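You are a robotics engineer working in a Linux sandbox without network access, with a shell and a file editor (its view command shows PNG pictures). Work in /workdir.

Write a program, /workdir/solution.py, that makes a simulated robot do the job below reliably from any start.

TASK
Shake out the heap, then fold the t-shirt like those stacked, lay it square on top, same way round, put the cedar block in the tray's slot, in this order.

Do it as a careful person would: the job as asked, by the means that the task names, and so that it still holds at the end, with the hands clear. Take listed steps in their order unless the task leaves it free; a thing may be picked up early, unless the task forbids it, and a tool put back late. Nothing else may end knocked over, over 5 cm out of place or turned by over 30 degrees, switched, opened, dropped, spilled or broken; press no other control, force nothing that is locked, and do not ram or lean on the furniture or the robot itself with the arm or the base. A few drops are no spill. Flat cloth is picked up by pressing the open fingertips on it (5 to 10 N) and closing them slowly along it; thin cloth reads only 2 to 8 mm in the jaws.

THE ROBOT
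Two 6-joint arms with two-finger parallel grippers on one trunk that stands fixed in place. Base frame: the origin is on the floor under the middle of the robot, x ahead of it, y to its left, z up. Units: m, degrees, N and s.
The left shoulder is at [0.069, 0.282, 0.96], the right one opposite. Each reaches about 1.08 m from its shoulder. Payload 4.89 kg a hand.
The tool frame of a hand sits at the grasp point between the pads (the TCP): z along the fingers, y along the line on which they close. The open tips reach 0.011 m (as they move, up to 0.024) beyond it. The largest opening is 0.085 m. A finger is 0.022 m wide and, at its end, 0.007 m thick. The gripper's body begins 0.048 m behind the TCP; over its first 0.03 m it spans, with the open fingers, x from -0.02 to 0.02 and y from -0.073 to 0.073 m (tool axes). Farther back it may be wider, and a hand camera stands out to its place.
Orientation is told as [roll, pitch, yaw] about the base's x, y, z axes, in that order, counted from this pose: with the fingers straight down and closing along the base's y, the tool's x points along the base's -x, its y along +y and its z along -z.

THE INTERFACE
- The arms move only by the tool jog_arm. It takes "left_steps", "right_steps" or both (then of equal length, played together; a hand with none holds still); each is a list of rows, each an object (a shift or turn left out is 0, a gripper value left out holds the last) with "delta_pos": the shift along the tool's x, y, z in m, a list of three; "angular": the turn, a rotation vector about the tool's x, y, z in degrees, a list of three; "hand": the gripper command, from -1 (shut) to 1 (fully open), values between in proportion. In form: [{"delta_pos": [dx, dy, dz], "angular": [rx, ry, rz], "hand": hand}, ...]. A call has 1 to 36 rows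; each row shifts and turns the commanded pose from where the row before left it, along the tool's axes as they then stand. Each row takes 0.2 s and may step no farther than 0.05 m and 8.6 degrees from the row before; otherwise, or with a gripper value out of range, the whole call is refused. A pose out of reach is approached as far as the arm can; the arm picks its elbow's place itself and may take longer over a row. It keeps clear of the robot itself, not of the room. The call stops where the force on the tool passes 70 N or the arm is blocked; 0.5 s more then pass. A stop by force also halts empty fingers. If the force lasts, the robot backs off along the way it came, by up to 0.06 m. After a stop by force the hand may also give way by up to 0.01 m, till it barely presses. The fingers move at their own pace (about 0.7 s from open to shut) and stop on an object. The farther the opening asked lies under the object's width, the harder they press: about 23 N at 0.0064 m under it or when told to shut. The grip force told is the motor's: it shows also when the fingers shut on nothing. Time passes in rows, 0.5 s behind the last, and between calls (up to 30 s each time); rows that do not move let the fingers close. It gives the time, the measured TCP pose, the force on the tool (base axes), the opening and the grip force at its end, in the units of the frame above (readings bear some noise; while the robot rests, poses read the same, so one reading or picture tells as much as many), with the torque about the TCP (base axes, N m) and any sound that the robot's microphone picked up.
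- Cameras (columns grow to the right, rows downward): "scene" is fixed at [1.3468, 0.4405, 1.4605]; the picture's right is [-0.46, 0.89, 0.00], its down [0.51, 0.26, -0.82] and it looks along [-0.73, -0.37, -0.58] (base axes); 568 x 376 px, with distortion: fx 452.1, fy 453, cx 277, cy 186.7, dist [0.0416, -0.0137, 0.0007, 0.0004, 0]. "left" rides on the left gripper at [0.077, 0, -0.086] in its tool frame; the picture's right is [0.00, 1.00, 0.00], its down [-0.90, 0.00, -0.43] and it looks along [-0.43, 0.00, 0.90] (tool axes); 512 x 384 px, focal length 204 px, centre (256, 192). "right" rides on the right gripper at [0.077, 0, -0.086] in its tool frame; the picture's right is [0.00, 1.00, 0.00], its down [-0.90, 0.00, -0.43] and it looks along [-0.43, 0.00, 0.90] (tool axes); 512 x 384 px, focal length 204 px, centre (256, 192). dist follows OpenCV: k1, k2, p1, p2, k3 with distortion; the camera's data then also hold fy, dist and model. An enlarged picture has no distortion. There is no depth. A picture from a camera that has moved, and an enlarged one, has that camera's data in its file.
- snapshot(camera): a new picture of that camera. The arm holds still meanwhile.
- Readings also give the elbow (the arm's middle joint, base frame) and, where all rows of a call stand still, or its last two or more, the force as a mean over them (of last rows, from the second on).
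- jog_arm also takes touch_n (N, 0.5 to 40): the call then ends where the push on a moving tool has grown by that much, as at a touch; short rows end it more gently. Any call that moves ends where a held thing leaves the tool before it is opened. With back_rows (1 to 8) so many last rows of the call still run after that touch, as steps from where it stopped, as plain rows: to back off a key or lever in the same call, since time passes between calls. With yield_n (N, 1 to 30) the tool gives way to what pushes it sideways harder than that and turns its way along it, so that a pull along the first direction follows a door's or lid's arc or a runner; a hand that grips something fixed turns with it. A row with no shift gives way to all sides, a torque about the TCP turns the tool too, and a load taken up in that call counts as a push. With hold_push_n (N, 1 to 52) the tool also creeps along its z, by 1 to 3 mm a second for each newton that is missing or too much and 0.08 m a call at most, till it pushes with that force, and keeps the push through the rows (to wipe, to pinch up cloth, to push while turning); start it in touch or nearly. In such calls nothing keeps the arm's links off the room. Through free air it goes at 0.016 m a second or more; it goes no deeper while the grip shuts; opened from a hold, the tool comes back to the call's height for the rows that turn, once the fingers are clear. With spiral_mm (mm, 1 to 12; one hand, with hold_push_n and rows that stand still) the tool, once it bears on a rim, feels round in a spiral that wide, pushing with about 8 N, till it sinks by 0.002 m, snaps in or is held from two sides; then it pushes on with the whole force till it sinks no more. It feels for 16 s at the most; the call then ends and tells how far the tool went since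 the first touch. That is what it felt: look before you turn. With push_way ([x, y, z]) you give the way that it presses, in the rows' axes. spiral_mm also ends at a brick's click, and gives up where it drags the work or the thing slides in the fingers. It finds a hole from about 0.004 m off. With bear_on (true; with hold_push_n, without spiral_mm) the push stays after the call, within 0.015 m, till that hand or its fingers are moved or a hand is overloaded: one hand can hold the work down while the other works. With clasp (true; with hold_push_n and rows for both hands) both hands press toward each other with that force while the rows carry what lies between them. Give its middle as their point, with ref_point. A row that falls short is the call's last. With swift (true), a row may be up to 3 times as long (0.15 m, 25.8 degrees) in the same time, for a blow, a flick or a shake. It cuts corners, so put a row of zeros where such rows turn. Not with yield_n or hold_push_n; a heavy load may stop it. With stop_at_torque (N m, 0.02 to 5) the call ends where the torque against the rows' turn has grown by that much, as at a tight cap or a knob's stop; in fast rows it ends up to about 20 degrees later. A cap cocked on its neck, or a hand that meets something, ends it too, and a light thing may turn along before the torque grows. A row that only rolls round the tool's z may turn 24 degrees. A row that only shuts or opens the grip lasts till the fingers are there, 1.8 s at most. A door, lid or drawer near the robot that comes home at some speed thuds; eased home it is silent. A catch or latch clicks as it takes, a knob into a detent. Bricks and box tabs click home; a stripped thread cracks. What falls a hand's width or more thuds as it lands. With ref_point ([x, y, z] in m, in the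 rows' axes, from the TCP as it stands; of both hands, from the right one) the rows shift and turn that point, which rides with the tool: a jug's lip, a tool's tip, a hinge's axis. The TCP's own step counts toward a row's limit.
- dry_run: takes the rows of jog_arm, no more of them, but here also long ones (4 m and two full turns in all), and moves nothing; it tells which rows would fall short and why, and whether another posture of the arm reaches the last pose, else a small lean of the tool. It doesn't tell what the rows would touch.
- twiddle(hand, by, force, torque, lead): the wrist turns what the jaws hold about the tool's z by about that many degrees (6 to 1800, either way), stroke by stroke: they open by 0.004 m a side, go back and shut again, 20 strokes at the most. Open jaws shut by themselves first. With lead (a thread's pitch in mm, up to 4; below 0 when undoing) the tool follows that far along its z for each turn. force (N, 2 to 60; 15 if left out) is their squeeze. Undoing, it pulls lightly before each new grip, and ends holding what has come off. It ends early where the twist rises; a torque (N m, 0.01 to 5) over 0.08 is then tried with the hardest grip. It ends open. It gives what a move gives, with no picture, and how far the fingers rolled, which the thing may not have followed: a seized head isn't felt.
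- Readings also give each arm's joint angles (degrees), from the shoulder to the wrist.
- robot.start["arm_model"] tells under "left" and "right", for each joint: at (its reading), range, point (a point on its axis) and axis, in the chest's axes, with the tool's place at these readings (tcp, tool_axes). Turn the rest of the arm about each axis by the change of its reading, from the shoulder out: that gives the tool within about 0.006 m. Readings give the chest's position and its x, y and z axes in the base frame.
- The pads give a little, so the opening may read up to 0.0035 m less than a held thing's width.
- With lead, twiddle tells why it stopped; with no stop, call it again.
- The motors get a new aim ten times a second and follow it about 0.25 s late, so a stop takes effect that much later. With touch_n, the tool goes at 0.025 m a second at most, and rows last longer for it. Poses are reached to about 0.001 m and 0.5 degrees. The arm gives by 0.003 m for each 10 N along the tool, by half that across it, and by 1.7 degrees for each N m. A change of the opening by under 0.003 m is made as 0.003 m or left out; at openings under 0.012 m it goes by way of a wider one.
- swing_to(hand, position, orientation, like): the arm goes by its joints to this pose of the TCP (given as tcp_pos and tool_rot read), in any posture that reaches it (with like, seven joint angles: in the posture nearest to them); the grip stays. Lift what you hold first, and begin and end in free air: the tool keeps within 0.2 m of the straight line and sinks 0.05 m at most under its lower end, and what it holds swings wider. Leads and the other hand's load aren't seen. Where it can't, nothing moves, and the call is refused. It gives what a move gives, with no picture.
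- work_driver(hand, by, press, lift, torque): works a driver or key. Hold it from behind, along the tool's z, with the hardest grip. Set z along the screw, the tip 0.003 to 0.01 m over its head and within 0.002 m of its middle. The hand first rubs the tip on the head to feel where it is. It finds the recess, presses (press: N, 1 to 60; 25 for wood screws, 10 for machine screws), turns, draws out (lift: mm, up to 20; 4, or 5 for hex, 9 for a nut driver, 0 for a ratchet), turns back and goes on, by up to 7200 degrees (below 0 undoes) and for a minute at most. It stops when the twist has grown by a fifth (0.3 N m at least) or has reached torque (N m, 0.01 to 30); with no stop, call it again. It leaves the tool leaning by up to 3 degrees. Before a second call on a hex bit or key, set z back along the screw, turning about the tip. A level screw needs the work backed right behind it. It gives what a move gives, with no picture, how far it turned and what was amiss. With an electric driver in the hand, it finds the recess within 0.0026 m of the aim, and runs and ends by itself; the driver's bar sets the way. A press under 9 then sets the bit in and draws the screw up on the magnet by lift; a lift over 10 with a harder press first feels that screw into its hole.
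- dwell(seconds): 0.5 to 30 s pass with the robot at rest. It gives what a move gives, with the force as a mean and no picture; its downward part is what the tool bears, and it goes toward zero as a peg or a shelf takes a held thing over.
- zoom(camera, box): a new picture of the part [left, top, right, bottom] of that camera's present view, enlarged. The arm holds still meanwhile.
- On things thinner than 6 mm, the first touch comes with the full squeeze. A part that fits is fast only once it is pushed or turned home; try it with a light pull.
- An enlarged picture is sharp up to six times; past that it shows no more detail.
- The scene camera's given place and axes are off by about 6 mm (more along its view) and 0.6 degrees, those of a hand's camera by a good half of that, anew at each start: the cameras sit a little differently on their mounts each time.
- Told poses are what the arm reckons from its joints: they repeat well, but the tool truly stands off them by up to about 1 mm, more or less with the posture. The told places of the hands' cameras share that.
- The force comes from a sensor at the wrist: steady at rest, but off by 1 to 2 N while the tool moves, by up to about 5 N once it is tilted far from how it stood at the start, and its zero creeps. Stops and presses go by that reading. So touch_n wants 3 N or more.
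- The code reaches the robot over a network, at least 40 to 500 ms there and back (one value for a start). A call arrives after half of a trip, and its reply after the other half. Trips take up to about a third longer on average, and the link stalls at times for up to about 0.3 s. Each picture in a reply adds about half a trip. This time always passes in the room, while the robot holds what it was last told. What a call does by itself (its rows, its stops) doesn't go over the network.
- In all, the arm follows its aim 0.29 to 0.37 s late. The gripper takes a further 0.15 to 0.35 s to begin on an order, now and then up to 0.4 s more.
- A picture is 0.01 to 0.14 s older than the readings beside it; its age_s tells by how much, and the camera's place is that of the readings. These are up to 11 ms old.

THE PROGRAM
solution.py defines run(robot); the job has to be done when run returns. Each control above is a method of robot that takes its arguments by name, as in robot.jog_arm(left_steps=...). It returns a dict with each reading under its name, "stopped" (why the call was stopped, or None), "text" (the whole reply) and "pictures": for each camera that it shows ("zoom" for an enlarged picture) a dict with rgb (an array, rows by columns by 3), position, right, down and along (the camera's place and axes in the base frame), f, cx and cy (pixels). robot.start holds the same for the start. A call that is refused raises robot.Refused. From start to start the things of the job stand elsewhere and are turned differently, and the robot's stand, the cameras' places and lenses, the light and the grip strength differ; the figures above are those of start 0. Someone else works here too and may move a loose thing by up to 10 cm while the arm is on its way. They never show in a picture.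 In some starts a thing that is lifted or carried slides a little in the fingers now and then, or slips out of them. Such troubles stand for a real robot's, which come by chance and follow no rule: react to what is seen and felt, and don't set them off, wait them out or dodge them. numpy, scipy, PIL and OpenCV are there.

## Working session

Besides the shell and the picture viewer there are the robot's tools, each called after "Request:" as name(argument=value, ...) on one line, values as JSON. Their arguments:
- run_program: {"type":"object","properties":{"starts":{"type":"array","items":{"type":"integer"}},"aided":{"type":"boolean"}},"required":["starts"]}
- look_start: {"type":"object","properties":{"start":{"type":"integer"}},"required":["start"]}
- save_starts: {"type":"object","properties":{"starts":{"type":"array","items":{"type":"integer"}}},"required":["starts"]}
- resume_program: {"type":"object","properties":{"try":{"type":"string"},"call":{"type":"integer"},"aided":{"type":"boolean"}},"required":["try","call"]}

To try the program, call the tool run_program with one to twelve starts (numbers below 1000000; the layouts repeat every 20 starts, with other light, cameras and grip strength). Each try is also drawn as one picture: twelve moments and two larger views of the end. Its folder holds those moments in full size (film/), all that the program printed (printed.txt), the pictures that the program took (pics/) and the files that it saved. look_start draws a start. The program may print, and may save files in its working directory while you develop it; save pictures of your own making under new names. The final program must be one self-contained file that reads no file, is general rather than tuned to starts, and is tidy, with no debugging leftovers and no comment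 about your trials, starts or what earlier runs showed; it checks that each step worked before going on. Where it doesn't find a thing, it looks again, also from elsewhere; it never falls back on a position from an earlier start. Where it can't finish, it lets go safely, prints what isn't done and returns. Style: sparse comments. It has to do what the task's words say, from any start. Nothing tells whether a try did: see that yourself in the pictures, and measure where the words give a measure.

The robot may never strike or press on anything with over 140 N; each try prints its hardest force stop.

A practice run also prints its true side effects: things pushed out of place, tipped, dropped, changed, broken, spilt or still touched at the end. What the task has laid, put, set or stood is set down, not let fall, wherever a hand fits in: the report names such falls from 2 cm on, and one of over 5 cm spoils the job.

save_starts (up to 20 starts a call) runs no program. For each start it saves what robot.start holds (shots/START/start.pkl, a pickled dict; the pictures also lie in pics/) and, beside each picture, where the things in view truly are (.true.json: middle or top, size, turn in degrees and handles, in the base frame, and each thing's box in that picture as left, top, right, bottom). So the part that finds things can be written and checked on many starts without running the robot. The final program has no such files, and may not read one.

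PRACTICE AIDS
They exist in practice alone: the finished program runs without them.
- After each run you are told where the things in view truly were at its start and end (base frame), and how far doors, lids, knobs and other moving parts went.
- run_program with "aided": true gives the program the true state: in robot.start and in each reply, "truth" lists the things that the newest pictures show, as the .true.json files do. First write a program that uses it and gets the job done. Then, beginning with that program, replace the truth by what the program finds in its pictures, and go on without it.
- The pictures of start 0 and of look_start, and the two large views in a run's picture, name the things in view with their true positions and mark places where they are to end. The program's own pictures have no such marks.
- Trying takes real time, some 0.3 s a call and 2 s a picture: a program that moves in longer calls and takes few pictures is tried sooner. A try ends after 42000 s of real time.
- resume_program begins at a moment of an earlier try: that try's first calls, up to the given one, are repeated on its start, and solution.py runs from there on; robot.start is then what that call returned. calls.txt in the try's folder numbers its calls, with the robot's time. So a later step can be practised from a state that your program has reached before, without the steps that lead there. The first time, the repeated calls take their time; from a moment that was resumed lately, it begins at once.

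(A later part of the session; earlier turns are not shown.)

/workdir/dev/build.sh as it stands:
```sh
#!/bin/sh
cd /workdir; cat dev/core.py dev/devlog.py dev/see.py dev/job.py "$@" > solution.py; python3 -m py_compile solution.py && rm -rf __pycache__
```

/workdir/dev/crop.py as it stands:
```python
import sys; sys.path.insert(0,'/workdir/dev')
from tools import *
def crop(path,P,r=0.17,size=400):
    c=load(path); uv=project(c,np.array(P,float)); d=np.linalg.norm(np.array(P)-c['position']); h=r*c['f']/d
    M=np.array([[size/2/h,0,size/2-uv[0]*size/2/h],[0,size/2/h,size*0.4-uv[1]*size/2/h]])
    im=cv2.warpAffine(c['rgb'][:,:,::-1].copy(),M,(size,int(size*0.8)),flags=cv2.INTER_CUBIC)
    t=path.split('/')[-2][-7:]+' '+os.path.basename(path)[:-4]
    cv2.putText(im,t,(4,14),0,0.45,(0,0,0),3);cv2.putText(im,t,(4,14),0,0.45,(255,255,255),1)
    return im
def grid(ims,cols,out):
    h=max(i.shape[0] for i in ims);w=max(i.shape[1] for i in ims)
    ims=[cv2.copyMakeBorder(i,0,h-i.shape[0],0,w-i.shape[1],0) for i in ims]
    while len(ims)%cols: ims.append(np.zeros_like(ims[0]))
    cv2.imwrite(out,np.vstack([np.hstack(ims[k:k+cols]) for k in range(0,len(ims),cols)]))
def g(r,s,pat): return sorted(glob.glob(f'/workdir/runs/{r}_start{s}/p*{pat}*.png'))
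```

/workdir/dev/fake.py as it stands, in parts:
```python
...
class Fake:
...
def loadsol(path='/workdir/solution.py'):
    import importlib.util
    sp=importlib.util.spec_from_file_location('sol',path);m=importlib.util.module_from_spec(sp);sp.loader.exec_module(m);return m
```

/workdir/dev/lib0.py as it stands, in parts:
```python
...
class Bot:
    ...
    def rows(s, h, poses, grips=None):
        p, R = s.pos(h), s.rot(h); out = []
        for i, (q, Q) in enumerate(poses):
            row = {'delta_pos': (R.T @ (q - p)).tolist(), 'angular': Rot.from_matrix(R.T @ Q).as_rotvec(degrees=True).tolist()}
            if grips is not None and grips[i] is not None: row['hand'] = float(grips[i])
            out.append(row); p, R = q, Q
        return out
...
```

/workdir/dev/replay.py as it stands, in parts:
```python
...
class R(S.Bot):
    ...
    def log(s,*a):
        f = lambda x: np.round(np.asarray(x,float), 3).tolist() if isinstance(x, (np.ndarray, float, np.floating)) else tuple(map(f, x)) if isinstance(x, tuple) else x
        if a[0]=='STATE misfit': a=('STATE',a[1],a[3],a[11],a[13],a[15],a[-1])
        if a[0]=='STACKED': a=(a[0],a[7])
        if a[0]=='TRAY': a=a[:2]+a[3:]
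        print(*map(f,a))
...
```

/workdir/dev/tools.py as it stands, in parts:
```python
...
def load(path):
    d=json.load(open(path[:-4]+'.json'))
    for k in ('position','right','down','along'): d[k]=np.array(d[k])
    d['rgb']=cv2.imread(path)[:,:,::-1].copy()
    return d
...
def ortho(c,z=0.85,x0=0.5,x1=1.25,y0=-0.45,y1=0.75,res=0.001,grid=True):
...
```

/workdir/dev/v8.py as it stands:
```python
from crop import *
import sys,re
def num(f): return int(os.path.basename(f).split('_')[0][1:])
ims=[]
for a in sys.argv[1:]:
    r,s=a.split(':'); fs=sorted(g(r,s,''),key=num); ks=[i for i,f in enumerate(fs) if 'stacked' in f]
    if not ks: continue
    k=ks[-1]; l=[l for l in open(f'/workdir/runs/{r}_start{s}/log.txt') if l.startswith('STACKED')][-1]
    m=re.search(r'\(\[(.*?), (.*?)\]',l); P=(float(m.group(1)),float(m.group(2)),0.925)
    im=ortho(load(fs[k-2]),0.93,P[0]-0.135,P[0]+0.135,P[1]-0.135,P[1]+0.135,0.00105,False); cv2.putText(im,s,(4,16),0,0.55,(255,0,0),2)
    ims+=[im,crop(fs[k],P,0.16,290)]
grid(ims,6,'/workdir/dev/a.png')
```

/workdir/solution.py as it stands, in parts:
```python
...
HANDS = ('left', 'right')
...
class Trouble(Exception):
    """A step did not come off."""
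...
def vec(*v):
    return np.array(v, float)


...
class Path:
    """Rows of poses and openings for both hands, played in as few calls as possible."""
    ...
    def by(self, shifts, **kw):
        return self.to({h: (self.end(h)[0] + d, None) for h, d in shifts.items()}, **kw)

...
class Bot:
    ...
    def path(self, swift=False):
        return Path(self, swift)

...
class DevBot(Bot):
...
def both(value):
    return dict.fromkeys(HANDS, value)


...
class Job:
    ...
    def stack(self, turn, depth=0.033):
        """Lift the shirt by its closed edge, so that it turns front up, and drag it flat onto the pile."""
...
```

```bash
cd /workdir/dev; cat > inject.py <<'E'


import inspect
CAP = 21000
MODES = {1.3136: 'fault', 1.4206: 'fault', 1.3893: 'one', 0.8174: 'both', 0.9762: 'square', 1.3882: 'fold'}
Base, plain_play, pending = Job, Path.play, []


def spoil(path, hands, share):
    k = int(len(path.rows) * share)
    for i in range(k, len(path.rows)):
        for h in hands:
            path.rows[i][h] = path.rows[i][h][:2] + (0.03 if i < k + 4 else 0.0,)
    path.bot.log('INJECT', hands, k, len(path.rows))


def play(self, **options):
    callers = [f.function for f in inspect.stack()[1:3]]
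    if pending in (['one'], ['both']) and callers == ['carry', 'stack']:
        spoil(self, ['right'] if pending.pop() == 'one' else HANDS, 0.3)
    elif pending == ['fold'] and callers == ['fold_over', 'fold_side']:
        pending.pop(); spoil(self, ['right'], 0.1)
    return plain_play(self, **options)


Path.play = play


class Job(Base):
    def __init__(self, bot):
        super().__init__(bot)
        x = bot.robot.start['pictures']['scene']['position'][0]
        pending[:] = [MODES[min(MODES, key=lambda m: abs(m - x))]]

    def stack_fault(self):
        fault = super().stack_fault()
        return 9 if pending == ['fault'] and pending.pop() else fault

    def check_square(self, turn):
        super().check_square(turn)
        if pending == ['square'] and pending.pop():
            raise Trouble('injected')
E
sh build.sh; python replay.py /workdir/solution.py same 021:1032 021:1029 017:25 021:1040 021:1006 | cut -c1-170; sh build.sh dev/inject.py; python - <<'E'
import sys; sys.path.insert(0,'/workdir/dev')
import os; os.makedirs('/tmp/fk',exist_ok=True); os.chdir('/tmp/fk')
from fake import *
S=loadsol(); 
for n in range(1041,1047):
    F=Fake(n); S.Job(S.DevBot(F)); print(S.pending,end=' ')
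b=S.DevBot(F); p=b.path(True).by(S.both(S.vec(0.1,0,0)),speed=0.05); S.spoil(p,['right'],0.3); print(p.play(), [r['right'][2] for r in p.rows], S.CAP)
E
```

```text
021:1032 same DESYNC wanted lifted, log has []
021:1029 same Done: the t-shirt is on the pile and the cedar block in the slot.
017:25 same Done: the t-shirt is on the pile and the cedar block in the slot.
021:1040 same DESYNC wanted over, log has p34_lifted_scene
021:1006 same Done: the t-shirt is on the pile and the cedar block in the slot.
['fault'] ['fault'] ['one'] ['both'] ['square'] ['fold'] True [None, None, None, 0.03, 0.03, 0.03, 0.03, 0.0, 0.0, 0.0] 21000
```

Request:
run_program(starts=[1041,1042,1043,1044,1045,1046], aided=true)

```text
start 1041: the program ran to its end; ended at 448 s after 266 calls; force stops 0; side effects: none; picture: runs/022_start1041/film.png
truly, at the start (base frame, m): yellow t-shirt middle [0.819, 0.076, 0.887], its own corners (two of the hem, then the upper outer ends) [[0.752, 0.043, 0.854], [0.821, 0.041, 0.852], [0.883, 0.003, 0.855], [0.784, 0.165, 0.855]], the middle of its top edge [0.882, 0.12, 0.859], 18% lying open; cedar block middle [0.704, -0.244, 0.86], turned -66.0 degrees; tray's slot top [0.773, 0.376, 0.858], turned -83.0 degrees; folded green t-shirt middle [0.754, 0.526, 0.909], turned -83.0 degrees
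truly, at the end (base frame, m): yellow t-shirt middle [0.747, 0.531, 0.935], its own corners (two of the hem, then the upper outer ends) [[0.814, 0.581, 0.928], [0.806, 0.51, 0.928], [0.77, 0.461, 0.927], [0.737, 0.558, 0.932]], the middle of its top edge [0.858, 0.543, 0.925], 28% lying open; cedar block middle [0.772, 0.383, 0.868], turned -84.0 degrees; tray's slot top [0.771, 0.383, 0.858], turned -84.0 degrees; eyelet press lever middle [1.045, -0.23, 1.149], turned to -0.0 degrees (shut 0.0, open 50.0)
truly, parts that move: eyelet press lever turns from 0 (shut) to 50 (open) degrees: -0 at the start, -0 to -0 on the way, -0 at the end; work table third drawer slides from 0 (shut) to 296 (open) mm: 0 at the start, 0 to 0 on the way, 0 at the end; work table second drawer slides from 0 (shut) to 296 (open) mm: 0 at the start, 0 to 0 on the way, 0 at the end; eyelet press ram slides from 0 (shut) to 22 (open) mm: -0 at the start, -0 to -0 on the way, -0 at the end; label printer power switch turns from -7 (shut) to 7 (open) degrees: -7 at the start, -7 to -7 on the way, -7 at the end; label printer lid turns from 0 (shut) to 100 (open) degrees: -0 at the start, -0 to -0 on the way, -0 at the end; heat press heat dial turns from 0 (shut) to 180 (open) degrees: 0 at the start, 0 to 0 on the way, 0 at the end
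Starting over with the t-shirt: it does not lie neatly on the pile
Done: the t-shirt is on the pile and the cedar block in the slot.

start 1042: the program ran to its end; ended at 550 s after 286 calls; force stops 0; side effects: none; picture: runs/022_start1042/film.png
truly, at the start (base frame, m): yellow t-shirt middle [0.821, 0.065, 0.887], its own corners (two of the hem, then the upper outer ends) [[0.888, 0.097, 0.854], [0.819, 0.099, 0.852], [0.757, 0.137, 0.855], [0.856, -0.025, 0.855]], the middle of its top edge [0.758, 0.02, 0.859], 18% lying open; cedar block middle [0.709, -0.27, 0.86], turned -120.0 degrees; tray's slot top [0.768, 0.395, 0.858], turned -92.0 degrees
truly, at the end (base frame, m): yellow t-shirt middle [0.756, 0.539, 0.934], its own corners (two of the hem, then the upper outer ends) [[0.858, 0.569, 0.921], [0.832, 0.494, 0.927], [0.773, 0.487, 0.934], [0.775, 0.557, 0.928]], the middle of its top edge [0.856, 0.544, 0.922], 26% lying open; cedar block middle [0.764, 0.391, 0.868], turned -91.0 degrees; tray's slot top [0.769, 0.391, 0.858], turned -91.0 degrees; eyelet press lever middle [1.045, -0.23, 1.149], turned to -0.0 degrees (shut 0.0, open 50.0)
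truly, parts that move: eyelet press lever turns from 0 (shut) to 50 (open) degrees: -0 at the start, -0 to -0 on the way, -0 at the end; work table second drawer slides from 0 (shut) to 296 (open) mm: 0 at the start, 0 to 0 on the way, 0 at the end; work table third drawer slides from 0 (shut) to 296 (open) mm: 0 at the start, 0 to 0 on the way, 0 at the end; eyelet press ram slides from 0 (shut) to 22 (open) mm: -0 at the start, -0 to -0 on the way, -0 at the end; label printer power switch turns from -7 (shut) to 7 (open) degrees: -7 at the start, -7 to -7 on the way, -7 at the end; label printer lid turns from 0 (shut) to 100 (open) degrees: -0 at the start, -0 to -0 on the way, -0 at the end; heat press heat dial turns from 0 (shut) to 180 (open) degrees: 0 at the start, 0 to 0 on the way, 0 at the end
Starting over with the t-shirt: it does not lie neatly on the pile
Gripping again: a hand got no good hold of the cloth
Gripping again: a hand got no good hold of the cloth
Done: the t-shirt is on the pile and the cedar block in the slot.

start 1043: the program ran to its end; ended at 1221 s after 486 calls; force stops 0; side effects: none; picture: runs/022_start1043/film.png
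truly, at the start (base frame, m): yellow t-shirt middle [0.821, 0.065, 0.887], its own corners (two of the hem, then the upper outer ends) [[0.888, 0.097, 0.854], [0.819, 0.099, 0.852], [0.757, 0.137, 0.855], [0.856, -0.025, 0.855]], the middle of its top edge [0.758, 0.02, 0.859], 18% lying open; cedar block middle [0.72, -0.248, 0.86], turned -103.0 degrees; tray's slot top [0.742, 0.384, 0.858], turned -98.0 degrees
truly, at the end (base frame, m): yellow t-shirt middle [0.752, 0.532, 0.934], its own corners (two of the hem, then the upper outer ends) [[0.837, 0.561, 0.924], [0.793, 0.472, 0.936], [0.758, 0.503, 0.933], [0.778, 0.568, 0.933]], the middle of its top edge [0.849, 0.502, 0.921], 28% lying open; cedar block middle [0.744, 0.386, 0.868], turned -101.0 degrees; tray's slot top [0.742, 0.387, 0.858], turned -100.0 degrees; eyelet press lever middle [1.045, -0.23, 1.149], turned to -0.0 degrees (shut 0.0, open 50.0)
truly, parts that move: eyelet press lever turns from 0 (shut) to 50 (open) degrees: -0 at the start, -0 to -0 on the way, -0 at the end; work table second drawer slides from 0 (shut) to 296 (open) mm: 0 at the start, 0 to 0 on the way, 0 at the end; work table third drawer slides from 0 (shut) to 296 (open) mm: 0 at the start, 0 to 0 on the way, 0 at the end; eyelet press ram slides from 0 (shut) to 22 (open) mm: -0 at the start, -0 to -0 on the way, -0 at the end; label printer power switch turns from -7 (shut) to 7 (open) degrees: -7 at the start, -7 to -7 on the way, -7 at the end; label printer lid turns from 0 (shut) to 100 (open) degrees: -0 at the start, -0 to -0 on the way, -0 at the end; heat press heat dial turns from 0 (shut) to 180 (open) degrees: 0 at the start, 0 to 0 on the way, 0 at the end
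Starting over with the t-shirt: the right hand has lost the cloth
Starting over with the t-shirt: the side folds did not come out straight
Done: the t-shirt is on the pile and the cedar block in the slot.

start 1044: the program ran to its end; ended at 497 s after 264 calls; force stops 0; side effects: none; picture: runs/022_start1044/film.png
truly, at the start (base frame, m): yellow t-shirt middle [0.821, 0.065, 0.887], its own corners (two of the hem, then the upper outer ends) [[0.888, 0.098, 0.854], [0.819, 0.1, 0.852], [0.756, 0.138, 0.855], [0.856, -0.025, 0.855]], the middle of its top edge [0.758, 0.02, 0.859], 18% lying open; cedar block middle [0.721, -0.262, 0.86], turned -61.0 degrees; tray's slot top [0.752, 0.392, 0.858], turned -92.0 degrees
truly, at the end (base frame, m): yellow t-shirt middle [0.735, 0.533, 0.931], its own corners (two of the hem, then the upper outer ends) [[0.837, 0.582, 0.93], [0.808, 0.427, 0.926], [0.773, 0.511, 0.924], [0.733, 0.534, 0.934]], the middle of its top edge [0.832, 0.528, 0.922], 30% lying open; cedar block middle [0.75, 0.39, 0.868], turned -92.0 degrees; tray's slot top [0.751, 0.39, 0.858], turned -92.0 degrees; eyelet press lever middle [1.045, -0.23, 1.149], turned to -0.0 degrees (shut 0.0, open 50.0)
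truly, parts that move: eyelet press lever turns from 0 (shut) to 50 (open) degrees: -0 at the start, -0 to -0 on the way, -0 at the end; work table second drawer slides from 0 (shut) to 296 (open) mm: 0 at the start, 0 to 0 on the way, 0 at the end; work table third drawer slides from 0 (shut) to 296 (open) mm: 0 at the start, 0 to 0 on the way, 0 at the end; eyelet press ram slides from 0 (shut) to 22 (open) mm: -0 at the start, -0 to -0 on the way, -0 at the end; label printer power switch turns from -7 (shut) to 7 (open) degrees: -7 at the start, -7 to -7 on the way, -7 at the end; parcel scale tare button slides from 0 (shut) to 2 (open) mm: -0 at the start, -0 to -0 on the way, -0 at the end; label printer lid turns from 0 (shut) to 100 (open) degrees: -0 at the start, -0 to -0 on the way, -0 at the end; heat press heat dial turns from 0 (shut) to 180 (open) degrees: 0 at the start, 0 to 0 on the way, 0 at the end
Starting over with the t-shirt: the left hand has lost the cloth
Done: the t-shirt is on the pile and the cedar block in the slot.

start 1045: the program ran to its end; ended at 421 s after 234 calls; force stops 0; side effects: none; picture: runs/022_start1045/film.png
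truly, at the start (base frame, m): yellow t-shirt middle [0.821, 0.065, 0.887], its own corners (two of the hem, then the upper outer ends) [[0.888, 0.097, 0.854], [0.819, 0.099, 0.852], [0.757, 0.137, 0.855], [0.856, -0.025, 0.855]], the middle of its top edge [0.758, 0.02, 0.859], 18% lying open; cedar block middle [0.703, -0.238, 0.86], turned -89.0 degrees; tray's slot top [0.752, 0.385, 0.858], turned -87.0 degrees
truly, at the end (base frame, m): yellow t-shirt middle [0.732, 0.538, 0.932], its own corners (two of the hem, then the upper outer ends) [[0.818, 0.587, 0.928], [0.833, 0.472, 0.927], [0.754, 0.511, 0.926], [0.723, 0.581, 0.929]], the middle of its top edge [0.831, 0.545, 0.921], 27% lying open; cedar block middle [0.752, 0.388, 0.868], turned -86.0 degrees; tray's slot top [0.751, 0.388, 0.858], turned -86.0 degrees; eyelet press lever middle [1.045, -0.23, 1.149], turned to -0.0 degrees (shut 0.0, open 50.0)
truly, parts that move: eyelet press lever turns from 0 (shut) to 50 (open) degrees: -0 at the start, -0 to -0 on the way, -0 at the end; work table second drawer slides from 0 (shut) to 296 (open) mm: 0 at the start, 0 to 0 on the way, 0 at the end; work table third drawer slides from 0 (shut) to 296 (open) mm: 0 at the start, 0 to 0 on the way, 0 at the end; eyelet press ram slides from 0 (shut) to 22 (open) mm: -0 at the start, -0 to -0 on the way, -0 at the end; label printer power switch turns from -7 (shut) to 7 (open) degrees: -7 at the start, -7 to -7 on the way, -7 at the end; label printer lid turns from 0 (shut) to 100 (open) degrees: -0 at the start, -0 to -0 on the way, -0 at the end; heat press heat dial turns from 0 (shut) to 180 (open) degrees: 0 at the start, 0 to 0 on the way, 0 at the end
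Starting over with the t-shirt: injected
Done: the t-shirt is on the pile and the cedar block in the slot.

start 1046: the program ran to its end; ended at 527 s after 270 calls; force stops 0; side effects: none; picture: runs/022_start1046/film.png
truly, at the start (base frame, m): yellow t-shirt middle [0.821, 0.065, 0.887], its own corners (two of the hem, then the upper outer ends) [[0.888, 0.097, 0.854], [0.819, 0.099, 0.852], [0.757, 0.137, 0.855], [0.856, -0.025, 0.855]], the middle of its top edge [0.758, 0.02, 0.859], 18% lying open; cedar block middle [0.737, -0.242, 0.86], turned -62.0 degrees; tray's slot top [0.793, 0.362, 0.858], turned -80.0 degrees; folded green t-shirt middle [0.767, 0.511, 0.909], turned -80.0 degrees; folded white t-shirt middle [0.767, 0.52, 0.888], turned -79.0 degrees; wooden tray middle [0.774, 0.47, 0.859], turned -80.0 degrees; folded blue t-shirt middle [0.762, 0.512, 0.868], turned -81.0 degrees; work table second drawer middle [0.775, 0.395, 0.704], slid to 0.0 (shut 0.0, open 0.296)
truly, at the end (base frame, m): yellow t-shirt middle [0.769, 0.5, 0.932], its own corners (two of the hem, then the upper outer ends) [[0.849, 0.571, 0.924], [0.852, 0.467, 0.929], [0.793, 0.505, 0.927], [0.799, 0.557, 0.93]], the middle of its top edge [0.871, 0.508, 0.919], 30% lying open; cedar block middle [0.797, 0.358, 0.868], turned -81.0 degrees; tray's slot top [0.797, 0.358, 0.858], turned -80.0 degrees; eyelet press lever middle [1.045, -0.23, 1.149], turned to -0.0 degrees (shut 0.0, open 50.0)
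truly, parts that move: work table second drawer slides from 0 (shut) to 296 (open) mm: 0 at the start, 0 to 0 on the way, 0 at the end; eyelet press lever turns from 0 (shut) to 50 (open) degrees: -0 at the start, -0 to -0 on the way, -0 at the end; work table third drawer slides from 0 (shut) to 296 (open) mm: 0 at the start, 0 to 0 on the way, 0 at the end; eyelet press ram slides from 0 (shut) to 22 (open) mm: -0 at the start, -0 to -0 on the way, -0 at the end; label printer power switch turns from -7 (shut) to 7 (open) degrees: -7 at the start, -7 to -7 on the way, -7 at the end; label printer lid turns from 0 (shut) to 100 (open) degrees: -0 at the start, -0 to -0 on the way, -0 at the end; heat press heat dial turns from 0 (shut) to 180 (open) degrees: 0 at the start, 0 to 0 on the way, 0 at the end
Starting over with the t-shirt: the side folds did not come out straight
Done: the t-shirt is on the pile and the cedar block in the slot.
```

```bash
cd /workdir/dev; grep -H -E "leant|blocked|out of reach|hardest" ../runs/022*/log.txt | sed 's/.*runs.//; s/.log.txt//' | cut -c1-200 | head; for d in ../runs/022*; do echo "${d: -4} states $(grep -E '^(STATE|FOLD sides)' $d/log.txt | cut -c1 | tr -d '\n')"; grep ^STACKED $d/log.txt | sed 's/(.*//' | cut -c9-; grep -h "^FOLD sides" $d/log.txt | cut -c12-; done; python v8.py 022:1041 022:1042 022:1043 022:1044 022:1045 022:1046; cp a.png b.png; python - <<'E'
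from crop import *
def num(f): return int(os.path.basename(f).split('_')[0][1:])
fs=sorted(g('022',1043,'_z'),key=num); ims=[]
for f in fs:
    im=ortho(load(f),0.857,0.56,1.04,-0.22,0.32,0.0026,False); t=os.path.basename(f)[:-10]
    cv2.putText(im,t,(4,14),0,0.45,(0,0,0),3);cv2.putText(im,t,(4,14),0,0.45,(255,255,255),1); ims.append(im)
grid(ims,8,'/workdir/dev/a.png')
E
```

```text
1041 states SSSFSSSF
[-0.093, -0.088] [0.095, 0.084] [-0.097, -0.09] [0.106, 0.092] [0.017, -0.001] [0.003, -0.0] [0.255, 0.388, 0.626, 0.417, 0.064] 
[-0.093, -0.089] [0.099, 0.085] [-0.098, -0.093] [0.105, 0.087] [0.033, 0.004] [-0.0, -0.003] [0.233, 0.261, 0.355, 0.832, -0.006] 
[[-0.005, -0.007, -0.01, -0.007, -0.011, -0.018], [-0.014, -0.013, -0.013, -0.014, -0.015, -0.023]]
[[-0.009, -0.005, -0.003, -0.006, -0.016, -0.016], [-0.021, -0.012, -0.013, -0.011, -0.015, -0.024]]
1042 states SSSFSSSSF
[-0.099, -0.091] [0.085, 0.095] [-0.1, -0.1] [0.097, 0.105] [-0.002, 0.011] [0.018, 0.014] [0.506, 0.479, 0.7, 0.53, 0.445] 
[-0.098, -0.079] [0.082, 0.082] [-0.1, -0.086] [0.096, 0.086] [0.015, 0.01] [-0.002, -0.007] [0.62, 0.727, 0.779, 0.475, -0.051] 
[[-0.003, -0.006, -0.011, -0.014, -0.018, -0.024], [0.016, 0.005, -0.0, -0.003, -0.005, -0.011]]
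[[-0.008, -0.012, -0.012, -0.012, -0.018, -0.019], [-0.003, 0.0, -0.001, -0.003, -0.007, -0.014]]
1043 states SSSSSSSSFSSSSSSSFSSSSSSF
[-0.097, -0.087] [0.091, 0.081] [-0.099, -0.092] [0.107, 0.086] [0.022, -0.001] [-0.0, 0.001] [0.369, 0.507, 0.914, 0.553, 0.031] 
[[-0.009, -0.011, -0.012, -0.014, -0.016, -0.02], [-0.008, -0.005, -0.005, -0.003, -0.007, -0.013]]
[[-0.005, -0.007, -0.012, -0.013, -0.017, -0.024], [-0.012, -0.01, -0.011, -0.014, -0.025, -0.047]]
[[-0.015, -0.013, -0.014, -0.014, -0.019, -0.024], [-0.009, -0.006, -0.004, -0.003, -0.006, -0.013]]
1044 states SSSFSSSSF
[-0.099, -0.104] [0.086, 0.083] [-0.104, -0.115] [0.095, 0.085] [0.009, 0.003] [-0.005, 0.026] [0.531, 0.528, 0.644, 0.237, 0.655] 
[[-0.004, -0.004, -0.006, -0.004, -0.006, -0.01], [-0.003, -0.007, -0.003, -0.005, -0.015, -0.035]]
[[-0.003, -0.004, -0.006, -0.007, -0.008, -0.008], [-0.006, -0.007, -0.008, -0.008, -0.014, -0.022]]
1045 states SSSFSSSSF
[-0.094, -0.085] [0.09, 0.083] [-0.097, -0.091] [0.104, 0.087] [0.008, 0.0] [-0.001, -0.001] [0.333, 0.538, 0.827, 0.195, -0.023] 
[[-0.006, -0.008, -0.008, -0.007, -0.007, -0.007], [-0.002, -0.007, -0.009, -0.015, -0.02, -0.034]]
[[-0.009, -0.01, -0.011, -0.011, -0.017, -0.016], [-0.012, -0.009, -0.009, -0.01, -0.01, -0.015]]
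1046 states SSSFSSSSSSSF
[-0.092, -0.093] [0.095, 0.079] [-0.096, -0.098] [0.105, 0.088] [0.016, 0.001] [0.005, 0.016] [0.45, 0.35, 0.568, 0.394, 0.409] 
[[0.05, 0.087, 0.078, 0.067, -0.002, -0.028], [0.006, -0.003, -0.008, -0.006, -0.008, -0.019]]
[[-0.003, -0.012, -0.015, -0.014, -0.014, -0.018], [-0.003, -0.002, -0.001, -0.004, -0.006, -0.014]]
```

View /workdir/dev/b.png

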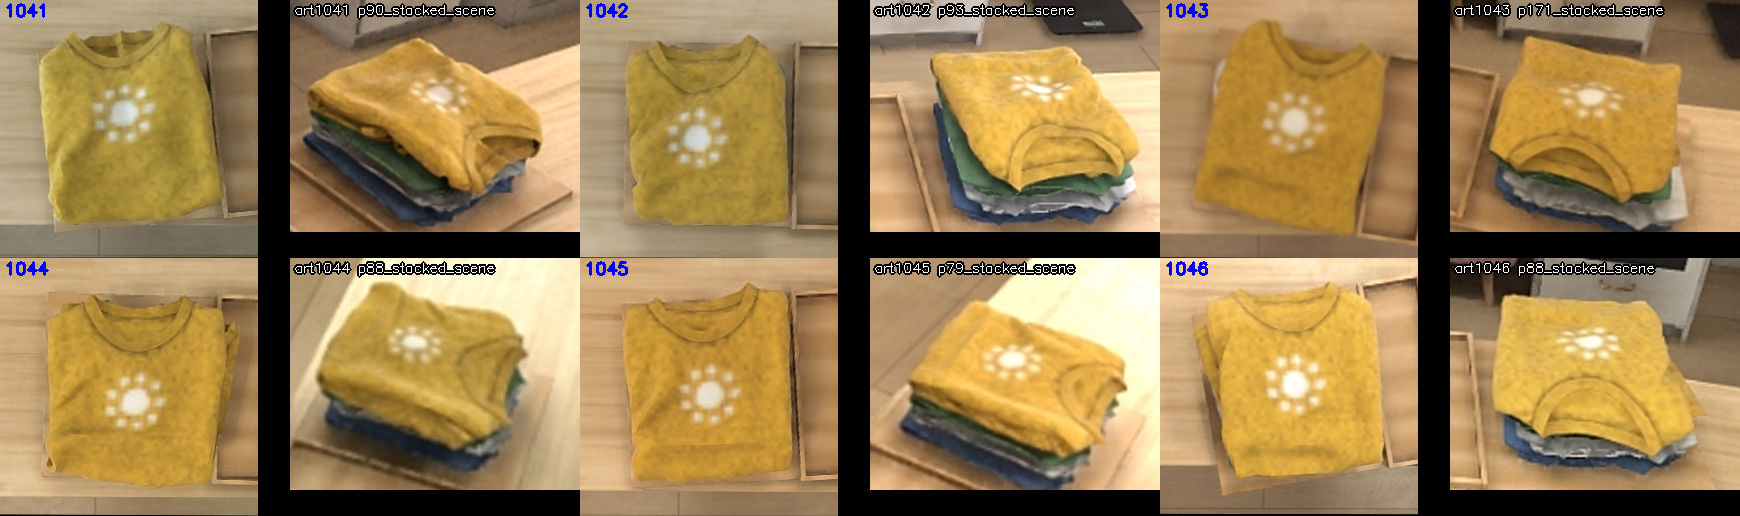

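View /workdir/dev/a.png

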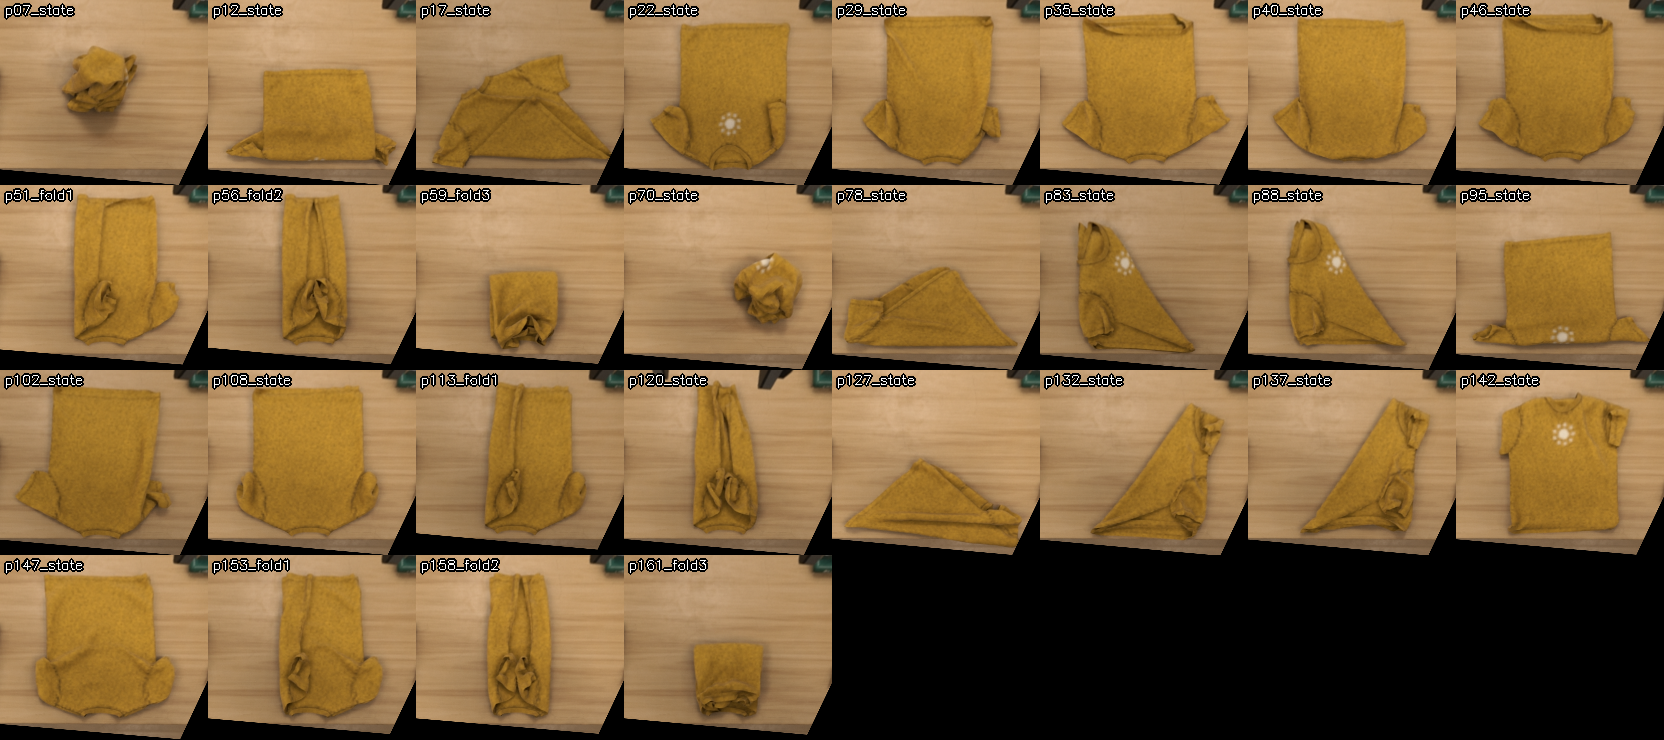

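```bash
cd /workdir/dev && cat build.sh && wc -l core.py see.py job.py && grep -n '# DEV' core.py see.py job.py
```

```text
#!/bin/sh
cd /workdir; cat dev/core.py dev/devlog.py dev/see.py dev/job.py "$@" > solution.py; python3 -m py_compile solution.py && rm -rf __pycache__
  256 core.py
  318 see.py
  733 job.py
 1307 total
job.py:114:        self.bot.log('survey', self.table, self.edge, self.tint, self.pile_tint, self.pile, self.pile_top, self.pile_size, self.slot)  # DEV
job.py:248:        self.bot.snap('scene', 'lifted')  # DEV
job.py:253:        self.bot.snap('scene', 'hang')  # DEV
job.py:271:        self.bot.snap('scene', 'ahead')  # DEV
job.py:373:                    self.bot.zoom('left', [106, 40, 406, 265], 'state')  # DEV
job.py:374:                    self.bot.log('STATE misfit', lie.misfit * 1000, 'area', lie.patch.area, 'flat', lie.flat, 'origin', lie.origin, 'd', lie.frame[:, 0], 'front', lie.front_up(self.tint), 'sh', lie.free(Tee.SHOULDERS), 'hem', lie.free(Tee.HEM), 'off', vec(*[lie.off(x) for x in (Tee.COLLAR, Tee.HEM, Tee.SIDES, Tee.CUFFS)]), self.ready_to_fold(lie))  # DEV
job.py:392:                self.bot.log('TROUBLE', trouble)  # DEV
job.py:416:        self.bot.snap('scene', 'over')  # DEV
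job.py:455:            self.bot.log('FOLD held', hand, over - 0.008, excess)  # DEV
job.py:481:        self.bot.log('FOLD sides', sides.T)  # DEV
job.py:488:        self.bot.log('FOLD cross', size, patch.area / size.prod(), turn)  # DEV
job.py:496:        self.look()  # DEV
job.py:497:        self.bot.zoom('left', [106, 50, 406, 275], 'fold1')  # DEV
job.py:500:        self.bot.zoom('left', [106, 50, 406, 275], 'fold2')  # DEV
job.py:502:        self.bot.zoom('left', [106, 50, 406, 275], 'fold3')  # DEV
job.py:540:            self.bot.log('TRAY', shift, self.pile, self.slot)  # DEV
job.py:585:        self.bot.snap('scene', 'pilelaid')  # DEV
job.py:595:        self.bot.snap('scene', 'stacked')  # DEV
job.py:612:        self.bot.log('STACKED', low, high, rim.min(0), rim.max(0), chest, hanging, vec(*faults), self.pile, self.pile_size)  # DEV
job.py:643:                self.bot.log('TROUBLE', trouble)  # DEV
job.py:720:    job = Job(DevBot(robot))  # DEV
```

```bash
cd /workdir/dev && cat core.py
```

```text
import itertools
import math

import cv2
import numpy as np
from scipy import ndimage
from scipy.spatial.transform import Rotation

HANDS = ('left', 'right')
SIDE = {'left': 1.0, 'right': -1.0}
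OTHER = {'left': 'right', 'right': 'left'}
DOWN = np.diag([-1.0, 1.0, -1.0])
MAX_GAP = 0.085
UP = np.array([0.0, 0.0, 1.0])
SLOT, WALL = np.array([0.228, 0.068]), 0.006
BLOCK = np.array([0.07, 0.032, 0.02])


class Trouble(Exception):
    """A step did not come off."""


class Missed(Trouble):
    """A grip did not take hold; nothing has been moved."""


class Lost(Trouble):
    """A thing is nowhere to be seen."""


def vec(*v):
    return np.array(v, float)


def unit(v):
    v = np.asarray(v, float)
    return v / (np.linalg.norm(v) + 1e-12)


def at(xy, z):
    return vec(xy[0], xy[1], z)


def axes(turn):
    """Columns: the x and y axes of a frame on the table that is turned by so many degrees."""
    c, s = math.cos(math.radians(turn)), math.sin(math.radians(turn))
    return np.array([[c, -s], [s, c]])


def heading(v):
    return math.degrees(math.atan2(v[1], v[0]))


def rpy(roll=0.0, pitch=0.0, yaw=0.0):
    return Rotation.from_euler('xyz', [roll, pitch, yaw], degrees=True).as_matrix() @ DOWN


def aim(yaw=0.0, lean=0.0, roll=0.0):
    """Fingers leaning from straight down towards the heading yaw; roll tips them along their closing line."""
    return rpy(roll, -lean, yaw)


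def tip_length(gap):
    """How far the fingertips stand beyond the TCP at this opening."""
    return math.sqrt(0.0575 ** 2 - (gap / 2 - 0.0055) ** 2) - 0.033


def clip_pose(hand, tilt, lean):
    """Jaws closing along x like a clip on an edge; the hand leans outwards and its fingers tilt ahead."""
    return Rotation.from_euler('y', -tilt, degrees=True).as_matrix() @ aim(-90 * SIDE[hand], lean)


def joints(hand, position, R):
    """The shoulder, the elbow and the three wrist joints at this pose."""
    shoulder, wrist = vec(0.06, 0.42 * SIDE[hand], 0.96), position - 0.242 * R[:, 2]
    dx, dy, _ = wrist - shoulder
    swing = math.atan2(dy, dx) + SIDE[hand] * math.asin(0.127 / math.hypot(dx, dy))
    lateral = vec(-math.sin(swing), math.cos(swing), 0)
    second = wrist - 0.1 * unit(np.cross(R[:, 2], lateral))
    first = second + 0.127 * SIDE[hand] * lateral
    span, way = np.linalg.norm(first - shoulder), unit(first - shoulder)
    along = min(0.425, (0.425 ** 2 - 0.392 ** 2 + span ** 2) / (2 * span))
    elbow = shoulder + along * way + math.sqrt(0.425 ** 2 - along ** 2) * np.cross(way, lateral)
    return [shoulder, elbow, first, second, wrist]


def reaches(hand, position, R):
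    """Whether the arm gets to this pose with some bend left in its elbow."""
    shoulder, _, first, _, _ = joints(hand, position, R)
    return np.linalg.norm(first - shoulder) < 0.806


def overreach(position, R):
    """How far the wrist stands out towards the tall things at the back of the table, on the right."""
    x, y, z = position - 0.242 * R[:, 2]
    return max(0.0, x + z - 2.06) if y < -0.12 else 0.0


def bulk(hand, position, R):
    """Balls that cover the forearm and the hand, as rows of centre and radius."""
    line = joints(hand, position, R)[1:] + [position - 0.09 * R[:, 2]]
    links = np.vstack([np.linspace(a, b, n) for a, b, n in zip(line, line[1:], (9, 3, 3, 4))])
    parts = np.array([(0, 0, 0.01), (0, 0.03, -0.03), (0, -0.03, -0.03), (0, 0.04, -0.07), (0, -0.04, -0.07), (0.075, 0, -0.09)])
    return np.vstack([np.c_[links, np.full(len(links), 0.05)], np.c_[position + parts @ R.T, np.full(len(parts), 0.025)]])


def clearance(a, b):
    return (np.linalg.norm(a[..., None, :3] - b[..., None, :, :3], axis=-1) - a[..., None, 3] - b[..., None, :, 3]).min()


def tcp(tip, R):
    """The pose that puts the middle between the fingertips at this point."""
    return tip - 0.024 * R[:, 2], R


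def postures(routes, yaws, least_lean=0, room=0.02):
    """For each hand a rotation near its yaw, leaning only about the closing line, with which the
    fingertips can follow their route while the arms keep apart."""
    options = []
    for hand, route in routes.items():
        radial = heading(route[0][:2] - vec(0.06, 0.42 * SIDE[hand]))
        options.append([])
        for turn, lean in itertools.product(range(-75, 76, 15), range(least_lean or -35, 41, 5)):
            R = aim(yaws[hand] + turn, lean)
            if abs(yaws[hand] + turn - radial) < 168 and all(reaches(hand, *tcp(p, R)) for p in route):
                cost = abs(lean - least_lean) + 2 * max(0, abs(lean) - 30) + abs(turn) + turn ** 2 / 60
                cost += 2000 * max(overreach(*tcp(p, R)) for p in route)
                options[-1].append((cost, R, np.array([bulk(hand, *tcp(p, R)) for p in route])))
    for choice in sorted(itertools.product(*options), key=lambda c: sum(option[0] for option in c)):
        if len(choice) == 1 or clearance(choice[0][2], choice[1][2]) > room:
            return {hand: option[1] for hand, option in zip(routes, choice)}
    raise Trouble('a point is out of reach')


def turn_between(a, b):
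    return Rotation.from_matrix(a.T @ b).as_rotvec(degrees=True)


class Path:
    """Rows of poses and openings for both hands, played in as few calls as possible."""

    def __init__(self, bot, swift=False):
        self.bot, self.swift = bot, swift
        self.start = {h: (bot.pos(h), bot.rot(h), None) for h in HANDS}
        self.rows = []
        self.used = set()

    def end(self, hand):
        return (self.rows[-1] if self.rows else self.start)[hand]

    def to(self, goals, speed=0.24, gaps=None, rows=1, ease=False):
        """Straight move; goals maps a hand to (position, rotation), either of which may be None."""
        gaps = gaps or {}
        step = min(speed * 0.2, 0.145 if self.swift else 0.049)
        turn = min(25.0 if self.swift else 8.4, max(8.4, step * 170))
        peak = 1.5 if ease else 1.0
        legs = {}
        for h in HANDS:
            p, R, _ = self.end(h)
            q, Q = goals.get(h, (None, None))
            shift = np.zeros(3) if q is None else q - p
            w = np.zeros(3) if Q is None else turn_between(R, Q)
            legs[h] = (p, R, shift, w)
            rows = max(rows, math.ceil(peak * np.linalg.norm(shift) / step - 1e-6),
                       math.ceil(peak * np.linalg.norm(w) / turn - 1e-6))
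        self.used |= set(goals) | set(gaps)
        for i in range(1, rows + 1):
            t = i / rows
            t = t * t * (3 - 2 * t) if ease else t
            self.rows.append({h: (p + t * shift, R @ Rotation.from_rotvec(t * w, degrees=True).as_matrix(), gaps.get(h))
                              for h, (p, R, shift, w) in legs.items()})
        return self

    def room(self, first=0):
        """How near the arms come to each other from this row on."""
        return min(clearance(*(bulk(h, *row[h][:2]) for h in HANDS)) for row in self.rows[first:])

    def passes(self, first=0):
        """Whether the arms get past each other from this row on; where it is close, the robot is asked."""
        rows = self.rows[::-1 - len(self.rows) // 37][::-1]
        return self.room(first) > 0.05 or 'meet the other arm' not in self.bot.call('dry_run', **self.steps(self.start, rows))['text']

    def dodge(self, goals, **kw):
        """Move the hands together if the arms stay apart that way, else one after the other."""
        first, tried = len(self.rows), []
        singly = [{h: goal} for h, goal in goals.items()]
        for order in ([goals], singly, singly[::-1]):
            del self.rows[first:]
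            for part in order:
                self.to(part, **kw)
            if self.room(first) > 0.012 and self.passes(first):
                return self
            tried.append((self.room(first), self.rows[first:]))
        self.rows[first:] = max(tried, key=lambda t: t[0])[1]
        return self

    def by(self, shifts, **kw):
        return self.to({h: (self.end(h)[0] + d, None) for h, d in shifts.items()}, **kw)

    def wait(self, rows, gaps=None):
        return self.to({}, rows=rows, gaps=gaps)

    def steps(self, last, rows):
        """These rows as the robot takes them: each in the tool's axes of the one before."""
        steps = {h: [] for h in self.used or HANDS}
        for before, row in zip([last] + rows, rows):
            for h in steps:
                (p, R, _), (q, Q, gap) = before[h], row[h]
                step = {'delta_pos': (R.T @ (q - p)).tolist(), 'angular': turn_between(R, Q).tolist()}
                if gap is not None:
                    step['hand'] = float(np.clip(2 * gap / MAX_GAP - 1, -1, 1))
                steps[h].append(step)
        return {h + '_steps': s for h, s in steps.items()}

    def play(self, **options):
        """Tells whether the hands arrived."""
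        if self.swift:
            options['swift'] = True
        for i in range(0, len(self.rows), 36):
            steps = self.steps(self.rows[i - 1] if i else self.start, self.rows[i:i + 36])
            if self.bot.call('jog_arm', **steps, **options)['stopped']:
                return False
        return all(np.linalg.norm(self.bot.pos(h) - self.end(h)[0]) < 0.015 for h in self.used)


class Bot:
    def __init__(self, robot):
        self.robot = robot
        self.state = robot.start

    def call(self, name, **args):
        try:
            reply = getattr(self.robot, name)(**args)
        except self.robot.Refused as refusal:
            raise Trouble('a move was refused: %s' % refusal) from refusal
        if 'left_tcp_pos' in reply:
            self.state = reply
        return reply

    def pos(self, hand):
        return np.array(self.state[hand + '_tcp_pos'], float)

    def rot(self, hand):
        return rpy(*self.state[hand + '_tool_rot'])

    def gap(self, hand):
        return self.state[hand + '_finger_gap']

    def force(self, hand):
        return np.array(self.state[hand + '_force'], float)

    def picture(self, camera):
        return self.call('snapshot', camera=camera)['pictures'][camera]

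    def path(self, swift=False):
        return Path(self, swift)
```

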